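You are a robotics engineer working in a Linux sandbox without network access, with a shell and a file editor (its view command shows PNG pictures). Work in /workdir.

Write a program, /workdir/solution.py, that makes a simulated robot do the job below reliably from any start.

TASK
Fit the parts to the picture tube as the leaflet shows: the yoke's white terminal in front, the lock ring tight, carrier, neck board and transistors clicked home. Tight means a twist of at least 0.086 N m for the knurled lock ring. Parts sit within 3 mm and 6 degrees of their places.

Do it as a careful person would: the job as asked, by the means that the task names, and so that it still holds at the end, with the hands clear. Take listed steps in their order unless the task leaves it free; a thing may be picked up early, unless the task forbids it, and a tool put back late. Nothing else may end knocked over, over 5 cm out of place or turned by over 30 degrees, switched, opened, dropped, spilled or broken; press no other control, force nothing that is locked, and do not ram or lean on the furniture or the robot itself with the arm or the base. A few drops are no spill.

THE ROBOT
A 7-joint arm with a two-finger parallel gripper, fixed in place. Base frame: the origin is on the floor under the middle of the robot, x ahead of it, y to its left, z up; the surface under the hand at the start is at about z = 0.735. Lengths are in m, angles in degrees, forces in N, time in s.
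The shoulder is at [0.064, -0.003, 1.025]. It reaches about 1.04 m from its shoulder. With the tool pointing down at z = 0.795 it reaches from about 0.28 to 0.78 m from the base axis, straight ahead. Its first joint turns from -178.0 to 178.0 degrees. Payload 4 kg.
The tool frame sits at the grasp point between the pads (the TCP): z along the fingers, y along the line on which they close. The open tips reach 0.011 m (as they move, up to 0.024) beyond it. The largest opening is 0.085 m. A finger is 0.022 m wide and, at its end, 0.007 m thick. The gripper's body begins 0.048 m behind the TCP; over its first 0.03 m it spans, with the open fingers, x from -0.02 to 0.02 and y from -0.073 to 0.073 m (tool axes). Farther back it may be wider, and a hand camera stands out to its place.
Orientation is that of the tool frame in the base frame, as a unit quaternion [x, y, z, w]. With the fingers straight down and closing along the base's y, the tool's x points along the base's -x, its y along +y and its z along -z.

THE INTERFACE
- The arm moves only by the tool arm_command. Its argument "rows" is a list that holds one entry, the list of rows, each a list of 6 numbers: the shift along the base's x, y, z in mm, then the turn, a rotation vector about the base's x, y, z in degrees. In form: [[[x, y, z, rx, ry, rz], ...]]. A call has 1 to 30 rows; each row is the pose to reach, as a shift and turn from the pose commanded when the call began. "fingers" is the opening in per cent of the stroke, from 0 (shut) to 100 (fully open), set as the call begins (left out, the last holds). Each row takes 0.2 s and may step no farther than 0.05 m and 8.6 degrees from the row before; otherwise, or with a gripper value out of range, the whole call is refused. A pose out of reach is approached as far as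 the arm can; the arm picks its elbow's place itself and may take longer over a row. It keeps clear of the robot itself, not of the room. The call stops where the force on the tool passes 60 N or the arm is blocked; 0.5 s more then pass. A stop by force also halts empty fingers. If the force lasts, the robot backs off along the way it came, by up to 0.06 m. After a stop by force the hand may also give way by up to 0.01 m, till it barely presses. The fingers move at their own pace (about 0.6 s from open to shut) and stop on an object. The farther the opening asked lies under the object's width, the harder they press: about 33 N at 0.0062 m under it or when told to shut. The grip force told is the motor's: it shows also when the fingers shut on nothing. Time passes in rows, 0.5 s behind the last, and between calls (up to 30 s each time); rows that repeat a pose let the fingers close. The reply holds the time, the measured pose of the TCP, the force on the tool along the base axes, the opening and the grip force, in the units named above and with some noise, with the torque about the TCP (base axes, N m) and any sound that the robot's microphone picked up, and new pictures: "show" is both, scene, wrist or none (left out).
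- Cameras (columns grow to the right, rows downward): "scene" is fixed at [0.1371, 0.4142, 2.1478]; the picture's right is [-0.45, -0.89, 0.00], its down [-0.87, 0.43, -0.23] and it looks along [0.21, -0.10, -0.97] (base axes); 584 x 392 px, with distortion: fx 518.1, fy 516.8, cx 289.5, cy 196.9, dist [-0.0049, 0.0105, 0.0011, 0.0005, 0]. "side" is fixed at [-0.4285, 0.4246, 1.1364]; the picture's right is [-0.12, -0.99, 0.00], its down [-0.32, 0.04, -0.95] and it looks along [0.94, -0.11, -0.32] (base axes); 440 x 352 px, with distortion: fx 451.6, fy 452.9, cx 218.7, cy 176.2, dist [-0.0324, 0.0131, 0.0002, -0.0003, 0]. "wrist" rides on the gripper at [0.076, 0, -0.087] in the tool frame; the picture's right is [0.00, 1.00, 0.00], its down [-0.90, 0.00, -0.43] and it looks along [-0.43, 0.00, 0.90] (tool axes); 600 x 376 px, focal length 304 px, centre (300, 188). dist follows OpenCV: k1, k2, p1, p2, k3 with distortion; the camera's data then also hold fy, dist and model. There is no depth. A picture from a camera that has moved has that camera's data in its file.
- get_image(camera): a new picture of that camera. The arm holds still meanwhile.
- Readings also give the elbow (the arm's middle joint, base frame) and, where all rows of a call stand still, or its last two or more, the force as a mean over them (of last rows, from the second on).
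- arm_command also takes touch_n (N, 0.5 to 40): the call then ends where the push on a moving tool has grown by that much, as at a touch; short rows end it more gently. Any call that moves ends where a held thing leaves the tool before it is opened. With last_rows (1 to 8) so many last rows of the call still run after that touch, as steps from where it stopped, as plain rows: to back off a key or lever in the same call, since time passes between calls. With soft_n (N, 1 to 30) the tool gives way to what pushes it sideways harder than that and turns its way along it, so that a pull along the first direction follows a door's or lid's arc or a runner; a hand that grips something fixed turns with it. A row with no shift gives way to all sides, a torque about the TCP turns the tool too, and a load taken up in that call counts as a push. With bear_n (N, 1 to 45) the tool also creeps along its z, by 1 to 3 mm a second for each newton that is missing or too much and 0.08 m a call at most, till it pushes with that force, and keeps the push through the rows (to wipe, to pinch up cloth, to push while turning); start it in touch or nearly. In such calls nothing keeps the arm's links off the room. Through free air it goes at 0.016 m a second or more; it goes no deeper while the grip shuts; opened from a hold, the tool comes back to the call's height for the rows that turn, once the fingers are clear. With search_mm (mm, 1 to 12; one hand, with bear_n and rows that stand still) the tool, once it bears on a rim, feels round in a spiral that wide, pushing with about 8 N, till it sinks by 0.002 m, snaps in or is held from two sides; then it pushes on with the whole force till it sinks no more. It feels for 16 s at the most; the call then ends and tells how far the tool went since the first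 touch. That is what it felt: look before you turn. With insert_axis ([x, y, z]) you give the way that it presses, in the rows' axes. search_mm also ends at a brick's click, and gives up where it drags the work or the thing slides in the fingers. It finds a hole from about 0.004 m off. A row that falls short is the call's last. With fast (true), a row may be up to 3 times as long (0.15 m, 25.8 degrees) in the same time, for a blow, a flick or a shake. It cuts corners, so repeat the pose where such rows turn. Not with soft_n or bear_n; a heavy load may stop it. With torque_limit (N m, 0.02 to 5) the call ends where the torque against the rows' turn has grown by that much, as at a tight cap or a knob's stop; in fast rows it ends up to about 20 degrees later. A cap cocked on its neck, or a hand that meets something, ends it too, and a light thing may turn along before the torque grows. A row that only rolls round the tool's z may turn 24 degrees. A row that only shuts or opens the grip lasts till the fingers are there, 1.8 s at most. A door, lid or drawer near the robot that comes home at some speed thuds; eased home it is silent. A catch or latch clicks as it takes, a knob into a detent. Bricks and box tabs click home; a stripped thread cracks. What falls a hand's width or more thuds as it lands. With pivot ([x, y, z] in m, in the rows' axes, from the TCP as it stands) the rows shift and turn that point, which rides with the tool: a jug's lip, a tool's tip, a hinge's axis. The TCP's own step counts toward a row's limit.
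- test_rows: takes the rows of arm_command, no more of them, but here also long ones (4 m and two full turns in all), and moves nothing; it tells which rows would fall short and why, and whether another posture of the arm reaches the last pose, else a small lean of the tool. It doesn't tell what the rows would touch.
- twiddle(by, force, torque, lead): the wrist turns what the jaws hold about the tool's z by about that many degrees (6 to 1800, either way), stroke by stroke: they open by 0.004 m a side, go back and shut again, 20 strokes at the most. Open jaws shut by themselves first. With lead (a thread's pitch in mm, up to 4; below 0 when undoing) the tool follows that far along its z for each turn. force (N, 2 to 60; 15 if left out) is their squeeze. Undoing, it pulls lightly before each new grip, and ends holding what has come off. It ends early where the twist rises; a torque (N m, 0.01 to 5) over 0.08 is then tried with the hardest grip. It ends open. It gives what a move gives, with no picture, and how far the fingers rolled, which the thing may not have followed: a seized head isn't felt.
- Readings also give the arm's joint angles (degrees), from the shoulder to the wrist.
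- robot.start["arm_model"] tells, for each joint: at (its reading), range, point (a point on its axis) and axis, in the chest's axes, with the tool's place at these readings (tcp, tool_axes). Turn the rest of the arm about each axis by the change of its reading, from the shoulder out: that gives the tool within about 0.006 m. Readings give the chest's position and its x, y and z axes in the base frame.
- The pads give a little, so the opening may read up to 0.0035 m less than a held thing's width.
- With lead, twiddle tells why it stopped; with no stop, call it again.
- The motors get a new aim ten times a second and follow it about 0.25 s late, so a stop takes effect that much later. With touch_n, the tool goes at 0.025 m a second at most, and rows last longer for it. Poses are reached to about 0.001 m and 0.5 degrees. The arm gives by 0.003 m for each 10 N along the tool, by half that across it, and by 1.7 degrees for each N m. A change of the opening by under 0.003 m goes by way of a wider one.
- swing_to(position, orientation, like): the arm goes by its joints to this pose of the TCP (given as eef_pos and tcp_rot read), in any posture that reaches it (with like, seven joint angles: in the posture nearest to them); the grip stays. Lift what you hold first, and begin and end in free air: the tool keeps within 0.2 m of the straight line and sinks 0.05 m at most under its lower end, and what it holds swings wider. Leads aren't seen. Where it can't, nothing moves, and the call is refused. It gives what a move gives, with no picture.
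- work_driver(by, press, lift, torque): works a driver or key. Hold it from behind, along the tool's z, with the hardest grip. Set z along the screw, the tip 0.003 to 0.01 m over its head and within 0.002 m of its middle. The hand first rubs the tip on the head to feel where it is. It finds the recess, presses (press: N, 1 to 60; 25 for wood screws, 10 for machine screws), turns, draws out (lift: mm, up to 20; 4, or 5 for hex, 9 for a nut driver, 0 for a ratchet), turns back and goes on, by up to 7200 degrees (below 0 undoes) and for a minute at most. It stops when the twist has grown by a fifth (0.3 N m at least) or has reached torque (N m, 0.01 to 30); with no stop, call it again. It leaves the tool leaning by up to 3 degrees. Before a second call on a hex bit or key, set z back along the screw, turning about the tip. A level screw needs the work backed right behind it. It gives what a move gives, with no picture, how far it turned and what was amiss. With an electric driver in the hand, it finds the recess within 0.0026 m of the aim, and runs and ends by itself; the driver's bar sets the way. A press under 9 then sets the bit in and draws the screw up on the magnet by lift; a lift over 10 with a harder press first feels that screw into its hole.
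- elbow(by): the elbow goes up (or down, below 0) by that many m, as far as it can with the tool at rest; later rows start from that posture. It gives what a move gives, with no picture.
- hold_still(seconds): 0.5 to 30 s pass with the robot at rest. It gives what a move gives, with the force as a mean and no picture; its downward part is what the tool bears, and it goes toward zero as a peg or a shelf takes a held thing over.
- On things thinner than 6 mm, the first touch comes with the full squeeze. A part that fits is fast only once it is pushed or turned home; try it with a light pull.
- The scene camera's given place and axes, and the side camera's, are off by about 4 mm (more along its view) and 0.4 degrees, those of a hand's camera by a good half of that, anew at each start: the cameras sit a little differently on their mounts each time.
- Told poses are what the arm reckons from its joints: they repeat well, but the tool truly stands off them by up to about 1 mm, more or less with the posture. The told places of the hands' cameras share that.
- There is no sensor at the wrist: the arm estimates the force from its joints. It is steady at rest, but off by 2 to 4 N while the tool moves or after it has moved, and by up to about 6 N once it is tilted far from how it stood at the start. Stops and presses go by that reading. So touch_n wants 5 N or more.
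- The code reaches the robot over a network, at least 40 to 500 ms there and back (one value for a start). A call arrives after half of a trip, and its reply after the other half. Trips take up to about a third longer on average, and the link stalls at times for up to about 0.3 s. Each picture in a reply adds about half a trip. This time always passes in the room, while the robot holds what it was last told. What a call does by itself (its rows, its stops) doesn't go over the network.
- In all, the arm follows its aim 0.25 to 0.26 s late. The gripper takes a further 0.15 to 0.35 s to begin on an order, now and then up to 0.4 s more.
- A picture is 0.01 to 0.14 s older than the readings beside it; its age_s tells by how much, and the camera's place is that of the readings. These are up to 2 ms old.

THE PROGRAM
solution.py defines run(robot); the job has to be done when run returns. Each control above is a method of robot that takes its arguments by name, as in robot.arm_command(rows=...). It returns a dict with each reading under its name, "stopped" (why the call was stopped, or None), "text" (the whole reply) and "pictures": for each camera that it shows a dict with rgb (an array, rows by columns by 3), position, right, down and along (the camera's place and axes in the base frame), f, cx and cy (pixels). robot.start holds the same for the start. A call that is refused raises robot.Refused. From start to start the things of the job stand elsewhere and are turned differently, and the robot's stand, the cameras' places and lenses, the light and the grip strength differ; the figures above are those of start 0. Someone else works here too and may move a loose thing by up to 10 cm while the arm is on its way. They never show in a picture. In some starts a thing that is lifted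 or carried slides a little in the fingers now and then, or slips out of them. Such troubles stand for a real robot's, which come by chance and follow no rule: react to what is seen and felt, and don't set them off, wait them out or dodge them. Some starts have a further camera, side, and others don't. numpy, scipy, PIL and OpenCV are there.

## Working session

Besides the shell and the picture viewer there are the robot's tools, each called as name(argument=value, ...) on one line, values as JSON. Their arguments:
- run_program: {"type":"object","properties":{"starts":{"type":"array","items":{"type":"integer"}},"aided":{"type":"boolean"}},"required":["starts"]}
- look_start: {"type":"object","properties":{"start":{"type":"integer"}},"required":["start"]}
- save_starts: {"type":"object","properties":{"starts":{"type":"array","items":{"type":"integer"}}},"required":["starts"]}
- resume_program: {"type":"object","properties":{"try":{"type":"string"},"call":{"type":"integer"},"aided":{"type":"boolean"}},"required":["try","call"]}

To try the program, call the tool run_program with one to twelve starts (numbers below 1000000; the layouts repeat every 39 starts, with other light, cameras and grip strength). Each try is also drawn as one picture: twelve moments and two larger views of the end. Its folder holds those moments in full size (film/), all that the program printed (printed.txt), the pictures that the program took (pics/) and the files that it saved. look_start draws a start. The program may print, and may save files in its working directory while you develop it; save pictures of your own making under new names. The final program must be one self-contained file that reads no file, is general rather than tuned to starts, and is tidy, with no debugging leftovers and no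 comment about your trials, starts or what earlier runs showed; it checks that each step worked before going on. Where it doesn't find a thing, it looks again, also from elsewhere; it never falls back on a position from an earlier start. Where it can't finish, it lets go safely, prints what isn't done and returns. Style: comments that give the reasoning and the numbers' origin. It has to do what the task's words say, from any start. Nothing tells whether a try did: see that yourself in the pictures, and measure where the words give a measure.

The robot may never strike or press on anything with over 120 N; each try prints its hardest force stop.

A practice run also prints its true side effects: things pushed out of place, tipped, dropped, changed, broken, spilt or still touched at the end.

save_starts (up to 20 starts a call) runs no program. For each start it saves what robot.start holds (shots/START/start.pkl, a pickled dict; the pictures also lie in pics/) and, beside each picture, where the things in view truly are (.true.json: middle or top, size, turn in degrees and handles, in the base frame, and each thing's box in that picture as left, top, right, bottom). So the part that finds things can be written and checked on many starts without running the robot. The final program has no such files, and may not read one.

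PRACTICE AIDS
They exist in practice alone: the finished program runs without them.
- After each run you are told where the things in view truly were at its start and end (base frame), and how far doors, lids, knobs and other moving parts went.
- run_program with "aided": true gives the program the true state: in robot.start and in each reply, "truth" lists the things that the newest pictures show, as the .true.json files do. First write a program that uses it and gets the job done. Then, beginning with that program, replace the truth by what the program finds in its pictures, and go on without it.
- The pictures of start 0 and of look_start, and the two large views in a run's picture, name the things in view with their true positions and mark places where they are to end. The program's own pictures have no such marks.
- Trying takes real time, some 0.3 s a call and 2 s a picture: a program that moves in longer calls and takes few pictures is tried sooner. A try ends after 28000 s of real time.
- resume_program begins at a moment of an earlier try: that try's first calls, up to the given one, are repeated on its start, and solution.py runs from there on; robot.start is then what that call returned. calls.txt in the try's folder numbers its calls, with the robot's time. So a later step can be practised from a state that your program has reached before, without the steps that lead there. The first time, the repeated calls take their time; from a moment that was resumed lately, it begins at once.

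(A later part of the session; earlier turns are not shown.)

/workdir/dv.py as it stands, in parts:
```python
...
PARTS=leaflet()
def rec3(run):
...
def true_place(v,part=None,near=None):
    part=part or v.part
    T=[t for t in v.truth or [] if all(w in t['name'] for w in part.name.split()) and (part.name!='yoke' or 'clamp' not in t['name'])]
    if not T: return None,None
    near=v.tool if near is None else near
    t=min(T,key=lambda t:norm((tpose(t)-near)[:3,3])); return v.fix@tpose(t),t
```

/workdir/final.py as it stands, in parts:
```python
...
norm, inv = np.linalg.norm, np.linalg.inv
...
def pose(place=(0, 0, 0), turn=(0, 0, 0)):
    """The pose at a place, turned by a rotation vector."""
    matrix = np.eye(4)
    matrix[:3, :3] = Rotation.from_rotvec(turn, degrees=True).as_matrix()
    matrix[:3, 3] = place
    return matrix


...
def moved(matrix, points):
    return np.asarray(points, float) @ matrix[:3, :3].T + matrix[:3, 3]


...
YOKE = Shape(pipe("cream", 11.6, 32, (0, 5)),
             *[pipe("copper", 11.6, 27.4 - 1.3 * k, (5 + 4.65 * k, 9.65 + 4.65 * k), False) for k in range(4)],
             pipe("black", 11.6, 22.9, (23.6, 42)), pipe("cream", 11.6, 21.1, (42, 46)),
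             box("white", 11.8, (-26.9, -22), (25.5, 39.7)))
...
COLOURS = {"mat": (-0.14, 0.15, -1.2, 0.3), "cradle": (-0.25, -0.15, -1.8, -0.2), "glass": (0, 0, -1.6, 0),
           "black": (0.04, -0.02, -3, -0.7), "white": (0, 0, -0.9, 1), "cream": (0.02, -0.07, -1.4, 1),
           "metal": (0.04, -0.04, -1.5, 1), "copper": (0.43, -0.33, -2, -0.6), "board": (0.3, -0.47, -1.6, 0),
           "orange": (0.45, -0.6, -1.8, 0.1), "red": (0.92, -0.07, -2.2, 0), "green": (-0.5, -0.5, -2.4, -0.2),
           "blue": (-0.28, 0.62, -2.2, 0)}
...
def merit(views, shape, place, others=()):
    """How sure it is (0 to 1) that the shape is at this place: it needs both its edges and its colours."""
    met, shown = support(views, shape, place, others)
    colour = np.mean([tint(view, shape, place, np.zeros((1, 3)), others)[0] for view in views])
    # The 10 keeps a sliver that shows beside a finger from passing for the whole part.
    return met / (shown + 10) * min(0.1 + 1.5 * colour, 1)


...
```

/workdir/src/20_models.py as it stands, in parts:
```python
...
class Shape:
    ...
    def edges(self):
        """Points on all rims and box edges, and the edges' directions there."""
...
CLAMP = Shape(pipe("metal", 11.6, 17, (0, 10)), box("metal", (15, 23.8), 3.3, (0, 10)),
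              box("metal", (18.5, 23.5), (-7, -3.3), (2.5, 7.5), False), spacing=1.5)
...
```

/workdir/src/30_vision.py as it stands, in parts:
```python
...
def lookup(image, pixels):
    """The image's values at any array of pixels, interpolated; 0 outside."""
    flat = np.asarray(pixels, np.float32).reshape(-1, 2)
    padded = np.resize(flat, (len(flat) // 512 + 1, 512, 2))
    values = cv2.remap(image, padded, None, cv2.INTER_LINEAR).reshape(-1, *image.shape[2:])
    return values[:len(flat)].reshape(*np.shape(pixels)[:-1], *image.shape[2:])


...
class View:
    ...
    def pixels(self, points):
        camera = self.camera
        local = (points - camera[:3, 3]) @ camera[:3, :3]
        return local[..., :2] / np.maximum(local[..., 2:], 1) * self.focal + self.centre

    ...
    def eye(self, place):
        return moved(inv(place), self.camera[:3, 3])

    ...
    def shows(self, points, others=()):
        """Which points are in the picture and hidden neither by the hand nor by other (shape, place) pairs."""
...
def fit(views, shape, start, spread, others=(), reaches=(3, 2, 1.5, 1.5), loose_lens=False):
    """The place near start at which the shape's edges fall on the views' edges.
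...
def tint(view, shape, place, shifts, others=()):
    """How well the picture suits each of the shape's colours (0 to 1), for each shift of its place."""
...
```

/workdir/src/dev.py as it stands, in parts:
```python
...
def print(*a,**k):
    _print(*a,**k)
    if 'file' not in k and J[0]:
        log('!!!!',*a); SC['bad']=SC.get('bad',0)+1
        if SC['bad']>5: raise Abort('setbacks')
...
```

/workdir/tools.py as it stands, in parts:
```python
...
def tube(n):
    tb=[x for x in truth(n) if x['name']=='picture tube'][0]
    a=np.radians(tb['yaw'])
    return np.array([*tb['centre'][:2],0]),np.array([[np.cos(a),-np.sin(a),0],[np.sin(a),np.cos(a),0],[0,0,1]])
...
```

View /workdir/tmp/o.png

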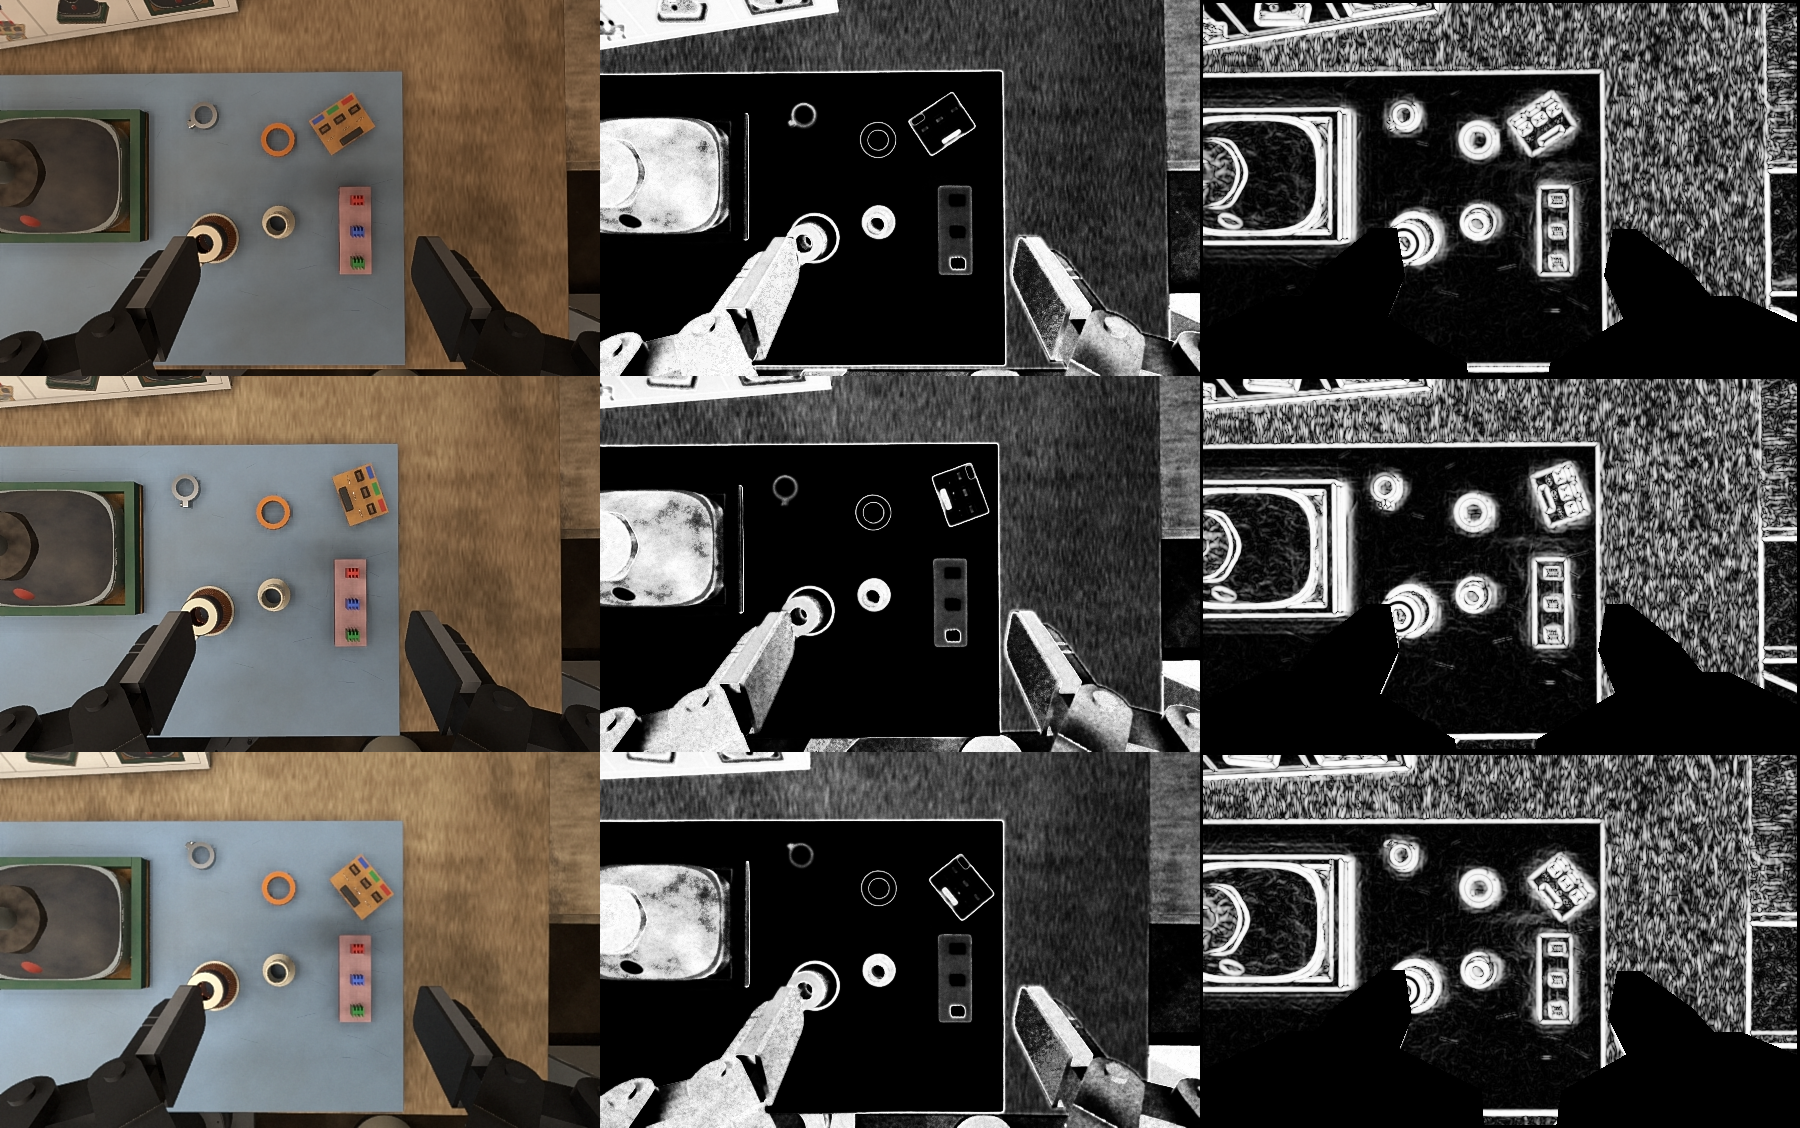

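```bash
cd /workdir; cat > tmp/t49.py <<'E'
from dv import *
rows=[]
for d in sorted(glob.glob('runs/02[46]_*')+glob.glob('runs/03*')+glob.glob('runs/018*')):
    run=d[5:]
    try: V=rec3(run)
    except Exception: continue
    for v in V[:40]:
        if v.tag not in ('look_down','survey','close_in','look_at') or v.n>1: continue
        pl,t=true_place(v,PARTS[1])
        if pl is None or t['tilt']>2 or not v.shows(moved(pl,CLAMP.edges[0][::20])).all() or pl[2,3]>760: continue
        pl=fit([v],CLAMP,pl,[3,3,.3,.01,.01,.01])
        a=np.linspace(0,6.28,40); ring=lambda r,z:lookup(v.tones,v.pixels(moved(pl,np.stack([r*np.cos(a),r*np.sin(a),0*a+z],1))))
        top=np.median(ring(14.3,10),0); sur=np.median(ring(32,0),0)
        rows.append((run[4:],round(norm(v.eye(pl))),top,sur,tint(v,CLAMP,pl,np.zeros((1,3)))[0]))
rows.sort(key=lambda r:r[4])
for r in rows[:14]+rows[14::12]: print(r[0],r[1],'top',r[2],'round',r[3],'tint',round(r[4],2))
T=np.array([r[2] for r in rows]); print(len(rows),np.percentile(T,[0,10,50,90,100],axis=0))
E
python tmp/t49.py
```

```text
start13 409 top [ 0.32 -0.53 -0.46] round [ 0.12 -0.03 -0.36] tint 0.01
start13 492 top [ 0.31 -0.48 -0.5 ] round [-0.13  0.15 -0.52] tint 0.08
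start20 399 top [-0.07  0.07  0.29] round [-0.16  0.16 -0.24] tint 0.11
start13 444 top [ 0.28 -0.36 -0.48] round [ 0.07 -0.22 -0.28] tint 0.12
start0 184 top [-0.06  0.09  0.49] round [-0.14  0.16 -0.42] tint 0.19
start95 431 top [-0.03  0.06 -0.1 ] round [-0.15  0.16 -0.05] tint 0.19
start95 404 top [-0.03  0.07  0.02] round [-0.15  0.16 -0.22] tint 0.19
start95 431 top [-0.03  0.06 -0.14] round [-0.15  0.16 -0.08] tint 0.19
start27 474 top [-0.02  0.05  0.09] round [-0.14  0.15 -0.08] tint 0.21
start100 400 top [-0.04  0.06  0.32] round [-0.16  0.16 -0.25] tint 0.23
start8 214 top [-0.03  0.04  0.04] round [-0.15  0.15 -0.27] tint 0.24
start20 431 top [-0.03  0.05  0.01] round [-0.15  0.16 -0.06] tint 0.24
start20 430 top [-0.03  0.05  0.05] round [-0.15  0.16 -0.03] tint 0.25
start5 395 top [-0.06  0.07  0.47] round [-0.14  0.15 -0.19] tint 0.27
start8 426 top [-0.02  0.04  0.02] round [-0.15  0.16 -0.03] tint 0.28
start77 182 top [-0.06  0.09  0.36] round [-0.14  0.16 -0.52] tint 0.42
start27 470 top [ 0.01 -0.01  0.1 ] round [-0.14  0.14  0.01] tint 0.47
start109 245 top [ 0.01  0.   -0.06] round [-0.15  0.16 -0.24] tint 0.56
start69 420 top [-0.02  0.05 -0.3 ] round [-0.14  0.16 -0.22] tint 0.61
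start100 187 top [ 0.02 -0.01  0.11] round [-0.15  0.16 -0.5 ] tint 0.65
start77 411 top [0.02 0.   0.1 ] round [-0.15  0.16 -0.31] tint 0.68
start109 411 top [0.01 0.02 0.23] round [-0.16  0.16 -0.24] tint 0.77
start67 475 top [ 0.04 -0.03 -0.38] round [ 0.15 -0.19 -0.25] tint 0.84
start67 416 top [-0.    0.02  0.13] round [ 0.15 -0.2  -0.24] tint 0.9
131 [[-0.07 -0.53 -1.3 ]
 [-0.03 -0.03 -0.57]
 [ 0.01  0.   -0.19]
 [ 0.04  0.05  0.29]
 [ 0.32  0.1   0.6 ]]
```

```bash
cd /workdir; cat > tmp/t50.py <<'E'
from dv import *
import final
S=[]
for d in sorted(glob.glob('runs/02[46]_*')+glob.glob('runs/03*')+glob.glob('runs/018*')):
    run=d[5:]
    try: V=rec3(run)
    except Exception: continue
    for v in V[:40]:
        if v.n>1: continue
        if v.tag in ('line_up','square_up') and v.n==1: pl=v.tool@v.held; k='hand'
        elif v.tag=='inspect' and v.n==1: pl=v.tube@pose(PARTS[1].seat); k='tube'
        elif v.tag=='inspect' and v.n==0: pl=v.tube@pose(PARTS[1].seat); k='bare'; v.scenery=v.scenery+[(YOKE,v.tube@pose(PARTS[0].seat))]
        elif v.tag in ('look_down','survey','close_in','look_at'):
            pl,t=true_place(v,PARTS[1])
            if pl is None or t['tilt']>2 or not v.shows(moved(pl,CLAMP.edges[0][::20])).all() or pl[2,3]>760 or run=='031_start13': continue
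            k='far' if norm(v.eye(pl))>250 else 'near'
        else: continue
        pl=fit([v],CLAMP,pl,[2,2,.5,.01,.01,.01],v.scenery); S.append((k,v,pl))
for h in ((.04,-.04),(.02,-.01),(0,0.01),(-.01,.02),(-.02,.03)):
    final.COLOURS['metal']=(*h,-1.5,1); print(h,end=' ')
    for k in ('far','near','hand','tube','bare'):
        m=[]
        for kk,v,pl in S:
            if kk==k: v.maps.pop('metal',None); m.append(merit([v],CLAMP,pl,v.scenery))
        print(k,np.percentile(m,[0,10,50] if k!='bare' else [50,100]),end=' ')
    print()
E
python tmp/t50.py
```

```text
Still running in the background as job /tmp/bash_jobs.1000/067775847fee (pid 10005).
```

```bash
free -m; cat /tmp/bash_jobs.1000/067775847fee/stdout; kill -- -$(cat /tmp/bash_jobs.1000/067775847fee/pid); cd /workdir; python - <<'E'
s=open('tmp/t50.py').read()
s=s.replace("; S.append((k,v,pl))","\n        m=[]\n        for h in H:\n            final.COLOURS['metal']=(*h,-1.5,1); v.maps.pop('metal',None); m.append(merit([v],CLAMP,pl,v.scenery))\n        S.append((k,m))")
s=s.replace("S=[]","S=[]; H=((.04,-.04),(.02,-.01),(0,0.01),(-.01,.02),(-.02,.03))")
s=s[:s.index("for h in ((")]+"""for i,h in enumerate(H):
    print(h,*[f"{k} {np.percentile([m[i] for kk,m in S if kk==k],[0,10,50] if k!='bare' else [50,100])}" for k in ('far','near','hand','tube','bare')])
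"""
open('tmp/t50.py','w').write(s)
E
time timeout 400 python tmp/t50.py
```

```text
               total        used        free      shared  buff/cache   available
Mem:            3984        3900          84          13          49         625
Swap:              0           0           0
(0.04, -0.04) far [0.21 0.38 0.58] near [0.14 0.19 0.53] hand [0.09 0.21 0.44] tube [0.3  0.35 0.47] bare [0.14 0.24]
(0.02, -0.01) far [0.29 0.47 0.62] near [0.15 0.19 0.56] hand [0.12 0.24 0.45] tube [0.3  0.38 0.5 ] bare [0.14 0.24]
(0, 0.01) far [0.39 0.53 0.65] near [0.15 0.19 0.56] hand [0.14 0.24 0.46] tube [0.3  0.38 0.51] bare [0.14 0.24]
(-0.01, 0.02) far [0.39 0.55 0.66] near [0.15 0.19 0.56] hand [0.14 0.24 0.48] tube [0.3  0.38 0.51] bare [0.14 0.24]
(-0.02, 0.03) far [0.39 0.54 0.66] near [0.15 0.19 0.56] hand [0.14 0.24 0.49] tube [0.3  0.38 0.51] bare [0.14 0.23]
real	0m48.293s
user	0m40.817s
sys	0m2.306s
```

```bash
cd /workdir; ls; wc -l src/*; cat build.sh; cat src/10_base* src/20_models*
```

```text
build.sh
cal1.py
dv.py
e1.py
e2.py
e3.py
e4.py
e5.py
e6.py
e7.py
evcen.py
evcen0.py
evloc.py
explib.py
final.py
fitlib.py
lays.py
lg.sh
log.txt
m2.py
pics
plansim.py
probe.py
runs
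shots
solution.py
src
src_bak_0410
start0
sub.py
t1.py
t10.py
t11.py
t12.py
t13.py
t14.py
t15.py
t16.py
t17.py
t18.py
t19.py
t2.py
t20.py
t21.py
t22.py
t23.py
t24.py
t25.py
t26.py
t27.py
t28.py
t29.py
t3.py
t30.py
t31.py
t32.py
t33.py
t4.py
t5.py
t6.py
t7.py
t8.py
t9.py
tmp
tools.py
v1.py
   80 src/10_base.py
  249 src/20_models.py
  455 src/30_vision.py
  212 src/40_arm.py
  615 src/50_job.py
  121 src/dev.py
 1732 total
#!/bin/bash
cd /workdir
cat src/[0-9]*.py > final.py
if [ "$1" = dev ]; then cat final.py src/dev.py > solution.py; elif [ "$1" = final ]; then cp final.py solution.py; fi
python -c "import final"
"""Fit yoke, clamp, carrier, rings, neck board and transistors to the picture tube.

Every part is described as a few boxes and pipes.  Fitting the edges of such a model to the wrist
camera's pictures tells where the part lies, how it sits in the fingers and how it sits on the tube.
Lengths are in mm and angles in degrees; a pose is a 4 x 4 matrix.  The tube's frame has its origin on
the floor under the neck, x to the robot's right and y away from the robot, so "in front" is -y.
"""
from collections import namedtuple
from contextlib import suppress
from dataclasses import dataclass
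from functools import cached_property
from itertools import product

import cv2
import numpy as np
from scipy.spatial.transform import Rotation

norm, inv = np.linalg.norm, np.linalg.inv


# ---------------------------------------------------------------------------------------- geometry

def pose(place=(0, 0, 0), turn=(0, 0, 0)):
    """The pose at a place, turned by a rotation vector."""
    matrix = np.eye(4)
    matrix[:3, :3] = Rotation.from_rotvec(turn, degrees=True).as_matrix()
    matrix[:3, 3] = place
    return matrix


def spin(angle):
    return pose(turn=(0, 0, angle))


def raised(matrix, by):
    return pose((0, 0, by)) @ matrix


def at_least(matrix, height):
    return raised(matrix, max(0, height - matrix[2, 3]))


def turn_of(matrix):
    return Rotation.from_matrix(matrix[:3, :3]).as_rotvec(degrees=True)


def yaw_of(matrix):
    return np.degrees(np.arctan2(matrix[1, 0], matrix[0, 0]))


def tilt_of(matrix):
    return np.degrees(np.arccos(np.clip(matrix[2, 2], -1, 1)))


def alike(one, other):
    """Whether two poses are within 10 mm and 20 degrees of each other."""
    return norm((one - other)[:3, 3]) < 10 and norm(turn_of(one @ inv(other))) < 20


def wrap(angle, period=360):
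    return (angle + period / 2) % period - period / 2


def moved(matrix, points):
    return np.asarray(points, float) @ matrix[:3, :3].T + matrix[:3, 3]


def unit(vectors):
    return vectors / (norm(vectors, axis=-1, keepdims=True) + 1e-12)


def steps(half, step):
    """Values a step apart from -half to half, with 0 among them."""
    return np.arange(-(half // step), half // step + 1) * step


def grid(*axes):
    return np.stack(np.meshgrid(*axes, indexing="ij"), -1).reshape(-1, len(axes)).astype(float)


# ------------------------------------------------------------------------------------------ shapes

# A box has no bore; a pipe stands on the z axis and has one (0 for a rod).  A solid that is not
# sharp only stands in for a curved surface: it hides what is behind it but has no edges to look for.
Solid = namedtuple("Solid", "low high bore colour sharp")
FAR = 250  # from here on a pixel of the wrist camera covers about a millimetre


def box(colour, x, y, z, sharp=True):
    """x, y and z are spans; a single number is a span of that half width about 0."""
    low, high = np.array([span if np.ndim(span) else (-span, span) for span in (x, y, z)], float).T
    return Solid(low, high, None, colour, sharp)


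def pipe(colour, bore, radius, z, sharp=True):
    return box(colour, radius, radius, z, sharp)._replace(bore=bore)


def chord(eye, rays, radius):
    """How far along each ray it enters and leaves an endless cylinder about the z axis."""
    a = (rays[:, :2] ** 2).sum(1) + 1e-12
    b = rays[:, :2] @ eye[:2]
    square = b * b - a * (eye[:2] @ eye[:2] - radius ** 2)
    half = np.where(square > 0, np.sqrt(np.abs(square)), -1e6)
    return (-b - half) / a, (-b + half) / a


class Shape:
    """Edges are sampled at this spacing.  From afar, a shape with fine detail looks like its rough one."""

    def __init__(self, *solids, spacing=2.0, rough=None):
        self.solids, self.rough = solids, rough
        self.low = np.min([s.low for s in solids], 0)
        self.high = np.max([s.high for s in solids], 0)
        self.middle, self.size = (self.low + self.high) / 2, (self.high - self.low).max()
        self.spacing = spacing

    def along(self, low, high):
        count = max(1, int((high - low) / self.spacing))
        return low + (np.arange(count) + 0.5) * (high - low) / count

    @cached_property
    def edges(self):
        """Points on all rims and box edges, and the edges' directions there."""
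        points, directions = [], []
        for s in (s for s in self.solids if s.sharp):
            ends = np.transpose([s.low, s.high])
            if s.bore is None:
                for axis in range(3):
                    points.append(grid(*[self.along(*ends[k]) if k == axis else ends[k] for k in range(3)]))
                    directions.append(np.tile(np.eye(3)[axis], (len(points[-1]), 1)))
                continue
            for radius, z in product({s.bore, s.high[0]} - {0}, ends[2]):
                a = self.along(0, 2 * np.pi * radius) / radius
                points.append(np.stack([radius * np.cos(a), radius * np.sin(a), 0 * a + z], 1))
                directions.append(np.stack([-np.sin(a), np.cos(a), 0 * a], 1))
        return np.concatenate(points), np.concatenate(directions)

    def cast(self, eye, rays):
        """For each unit ray: the distance to the first solid, that solid's colour and which face is hit."""
        depth, colour, face = np.full(len(rays), 1e6), np.full(len(rays), "", "U8"), np.zeros(len(rays), int)
        slope = 1 / np.where(np.abs(rays) < 1e-9, 1e-9, rays).T
        for s in self.solids:
            a, b = (s.low - eye)[:, None] * slope, (s.high - eye)[:, None] * slope
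            near, far = np.minimum(a, b), np.maximum(a, b)
            if s.bore is not None:
                near[:2], far[:2] = chord(eye, rays, s.high[0])
            enter, side = near.max(0), near.argmax(0)
            if s.bore:
                first, last = chord(eye, rays, s.bore)
                hollow = (first < enter) & (enter < last)
                enter, side = np.where(hollow, last, enter), np.where(hollow, 3, side)
            hit = (enter < far.min(0)) & (enter < depth)
            depth[hit], colour[hit], face[hit] = enter[hit], s.colour, side[hit]
        return depth, colour, face

    @cached_property
    def body(self):
        """The round solids, without the tab, lug or terminal."""
        return Shape(*[s for s in self.solids if s.bore is not None])

    @cached_property
    def mark(self):
        """Points all through the solids that are not round."""
        return np.concatenate([grid(*np.linspace(s.low, s.high, 5).T) for s in self.solids if s.bore is None])

    def outline(self, eye):
        """The edge points that an eye sees, their directions and their weights.

        An edge shows where two rays that pass just either side of it meet different things.  A crease or
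        step within one colour depends on the light, so it counts less.
        """
        if self.rough and norm(eye) > FAR:
            return self.rough.outline(eye)
        points, directions = ([part] for part in self.edges)
        distance = norm(eye[:2])
        for s in self.solids:
            if s.sharp and s.bore is not None and distance > s.high[0]:
                for a in np.arctan2(eye[1], eye[0]) + np.arccos(s.high[0] / distance) * np.array([1, -1]):
                    points.append(grid([s.high[0] * np.cos(a)], [s.high[0] * np.sin(a)], self.along(s.low[2], s.high[2])))
                    directions.append(np.tile([0.0, 0, 1], (len(points[-1]), 1)))
        points, directions = np.concatenate(points), np.concatenate(directions)
        aside = 0.005 * unit(np.cross(directions, points - eye))
        both = self.cast(eye, unit(np.concatenate([points + aside, points - aside]) - eye))
        depth, colour, face = (values.reshape(2, -1) for values in both)
        crease = (face[0] != face[1]) | (np.abs(depth[0] - depth[1]) > 0.8)
        weight = np.where(colour[0] != colour[1], 1.0, 0.6 * crease)
        seen = (weight > 0) & (np.abs(depth - norm(points - eye, axis=1)).min(0) < 1.5)
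        return points[seen], directions[seen], weight[seen]

    def patches(self, eye):
        """Points spread over the faces that an eye sees, and their colours."""
        if self.rough and norm(eye) > FAR:
            return self.rough.patches(eye)
        spots = self.low + np.random.default_rng(0).random((500, 3)) * (self.high - self.low)
        rays = unit(spots - eye)
        depth, colour, _ = self.cast(eye, rays)
        hit = colour != ""
        return eye + rays[hit] * depth[hit, None], colour[hit]

    def foot(self, place):
        """The height of its lowest point at this place."""
        return moved(place, self.edges[0])[:, 2].min()

    def gap(self, points):
        """How far each point is from the nearest solid.  The hand comes from above, so all under a solid is in it."""
        gaps = []
        for s in self.solids:
            out = np.maximum(np.maximum((s.low - points) * [1, 1, 0], points - s.high), 0)
            if s.bore is not None:
                out[:, 0], out[:, 1] = np.maximum(norm(points[:, :2], axis=1) - s.high[0], 0), 0
            gaps.append(norm(out, axis=1))
        return np.min(gaps, 0)


# Heights above the floor and all sizes below were measured in calibrated pictures of the wrist camera.
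BENCH, MAT, PEG_BOARD, FOAM, NECK_TOP = 735, 746, 754, 757.6, 951

CRADLE = [box("cradle", 99.4, 82.4, (750.5, 766.4)), box("glass", 84, 68, (766, 790), False)]
NECK = [pipe("glass", 0, 11.3, (838, 939.7)), box("black", 5.35, 3.85, (940, NECK_TOP))]
TUBE = Shape(*CRADLE, *NECK, spacing=3)
MAT_SHAPE = Shape(box("mat", 430, 190, (BENCH, MAT)), spacing=12)
# These three are only there to keep the hand off.
FUNNEL = Shape(box("glass", 84, 68, (766, 800)), box("glass", 62, 52, (800, 820)), pipe("glass", 0, 35, (820, 836)))
TABLE = Shape(box("wood", 2000, 2000, (0, BENCH)))
LEAFLET = Shape(box("white", 235, (0, 30), (0, 300)))

YOKE = Shape(pipe("cream", 11.6, 32, (0, 5)),
             *[pipe("copper", 11.6, 27.4 - 1.3 * k, (5 + 4.65 * k, 9.65 + 4.65 * k), False) for k in range(4)],
             pipe("black", 11.6, 22.9, (23.6, 42)), pipe("cream", 11.6, 21.1, (42, 46)),
             box("white", 11.8, (-26.9, -22), (25.5, 39.7)))
CLAMP = Shape(pipe("metal", 11.6, 17, (0, 10)), box("metal", (15, 23.8), 3.3, (0, 10)),
              box("metal", (18.5, 23.5), (-7, -3.3), (2.5, 7.5), False), spacing=1.5)
CARRIER = Shape(pipe("cream", 11.5, 21, (0, 4)), pipe("cream", 11.5, 14.4, (4, 39)), pipe("cream", 11.5, 13.2, (39, 42)))
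SPACER = Shape(pipe("white", 15, 20.9, (0, 3)))
LOCK_RING = Shape(pipe("orange", 14.8, 21, (0, 10)))
BOARD = Shape(box("board", 33, 26, (10.4, 12)), box("cream", 11.8, 10.3, (0, 10.4)),
              box("black", 14.5, (16, 24), (12, 21.3)),
              *[box("black", (x - 6.55, x + 6.55), (-10.1, -1.9), (12, 18.2)) for x in (-22, 0, 22)],
              *[box(colour, (x - 8, x + 8), (-24, -18), (12, 12.1))
                for colour, x in (("red", -22), ("green", 0), ("blue", 22))])


def magnet_ring(colour):
    return Shape(pipe(colour, 15, 20.8, (0, 3)),
                 *[box(colour, 3.9, y, (0, 3)) for y in ((-27, -20), (20, 27))], spacing=1.5)


def transistor(colour):
    """Four fins on a web, and a plug."""
    fins = [box(colour, (x - 0.85, x + 0.85), 5.8, (6.2, 26)) for x in np.linspace(-6.15, 6.15, 4)]
    plug = box("black", 4.5, 1.7, (0, 6.2))
    return Shape(*fins, box(colour, 6.15, 2.3, (6.2, 26)), plug, spacing=1.5,
                 rough=Shape(box(colour, 6.4, 5, (6, 26)), spacing=1))


# ------------------------------------------------------------------------------------------- parts

# heading: where the camera's side of the hand points in the part's frame (the fingers close across it);
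# middle: the x of the point midway between the pads; cost: how much less sure this grip is.
Grip = namedtuple("Grip", "heading width middle cost")


def grips(width, headings, play=(0,), middle=0, cost=0):
    return [Grip(heading + side * off, width, middle, cost + off / 4)
            for heading in headings for off in play for side in ({1, -1} if off else {1})]


@dataclass(eq=False)
class Part:
    name: str
    shape: Shape
    seat: tuple  # where its foot belongs in the tube's frame
    period: int  # it looks the same after a turn by this much; 0 if round
    grips: list
    tips: tuple  # the fingertips' height over its foot, best first
    level: float = MAT  # the height of its foot as laid out
    holder: Shape = None  # what it is laid out on, if not the mat
    clicks: bool = False
    angular: bool = False
    reversible: bool = False  # it is the same either way up
    thread: float = 0  # how far it has to be screwed down

    @property
    def marked(self):
        """Whether it is round but for a mark (a tab, lug or terminal) that alone tells its turn."""
        return self.period and not self.angular

    @property
    def stands(self):
        """Whether it stands upright on the mat; a transistor's plug is too thin for that."""
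        return not (self.holder and self.clicks)

    @property
    def tilts(self):
        """How it can lie after a fall: propped up, on its side unless it is too thin for that, or on its head."""
        return [28] + [97] * int(self.shape.high[2] > 5) + [180] * (not self.reversible)

    def spread(self, across, along, tilt, turn):
        """A spread for fit; a mark is too small to turn a round part by, which is left to best_turn."""
        return [across, across, along, tilt, tilt, turn if self.angular else 0.01]


def leaflet():
    """The parts in the leaflet's order.  Each shape is drawn the way round that the leaflet shows."""
    all_round = range(0, 360, 15)
    peg = Shape(box("wood", 36, 46, (-18, -10)), pipe("wood", 0, 17, (-10, 3)))
    foam = Shape(box("foam", 19, 19, (-6, 5.6)))
    # The play of a grip is how far the hand may turn before a pad meets the tab, lug or terminal.
    parts = [Part("yoke", YOKE, (0, 0, 838), 360, grips(46, (90, 270), (0, 15, 30)), (36, 38.5)),
             Part("clamp", CLAMP, (0, 0, 884), 360,
                  grips(34, (0, 180), (0, 12, 24, 36, 48)) + grips(40.8, (90, 270), (0,), 3.4, 25), (1.5, 3.5, 5.5),
                  reversible=True),
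             Part("carrier", CARRIER, (0, 0, 894), 0, grips(28.8, all_round), (27, 31), clicks=True)]
    shapes = {colour: magnet_ring(colour) for colour in ("black", "red", "blue")} | {"white": SPACER}
    for k, colour in enumerate("black black white red red white blue blue".split()):
        name, period, holds = ("spacer", 0, grips(42, all_round)) if colour == "white" \
            else ("magnet ring", 180, grips(42, (90, 270), (0, 12, 24, 36)) + grips(54, (0, 180), cost=15))
        parts.append(Part(f"{colour} {name}", shapes[colour], (0, 0, 898 + 3 * k), period, holds,
                          (-3.5, -2, 0.8), 764, peg, reversible=True))
    parts.append(Part("lock ring", LOCK_RING, (0, 0, 922), 0, grips(42, all_round), (2, 4), reversible=True, thread=6))
    parts.append(Part("neck board", BOARD, (0, 0, 942), 360, grips(52, (0, 180)) + grips(66, (90, 270), cost=10),
                      (4, 6), clicks=True, angular=True))
    for colour, x in (("red", -22), ("green", 0), ("blue", 22)):
        parts.append(Part(f"{colour} transistor", transistor(colour), (x, -6, 954.5), 180,
                          grips(12, (0, 180)) + grips(14, (90, 270), cost=10), (12, 7, 15, 3), 752, foam, True, True))
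    return parts
```

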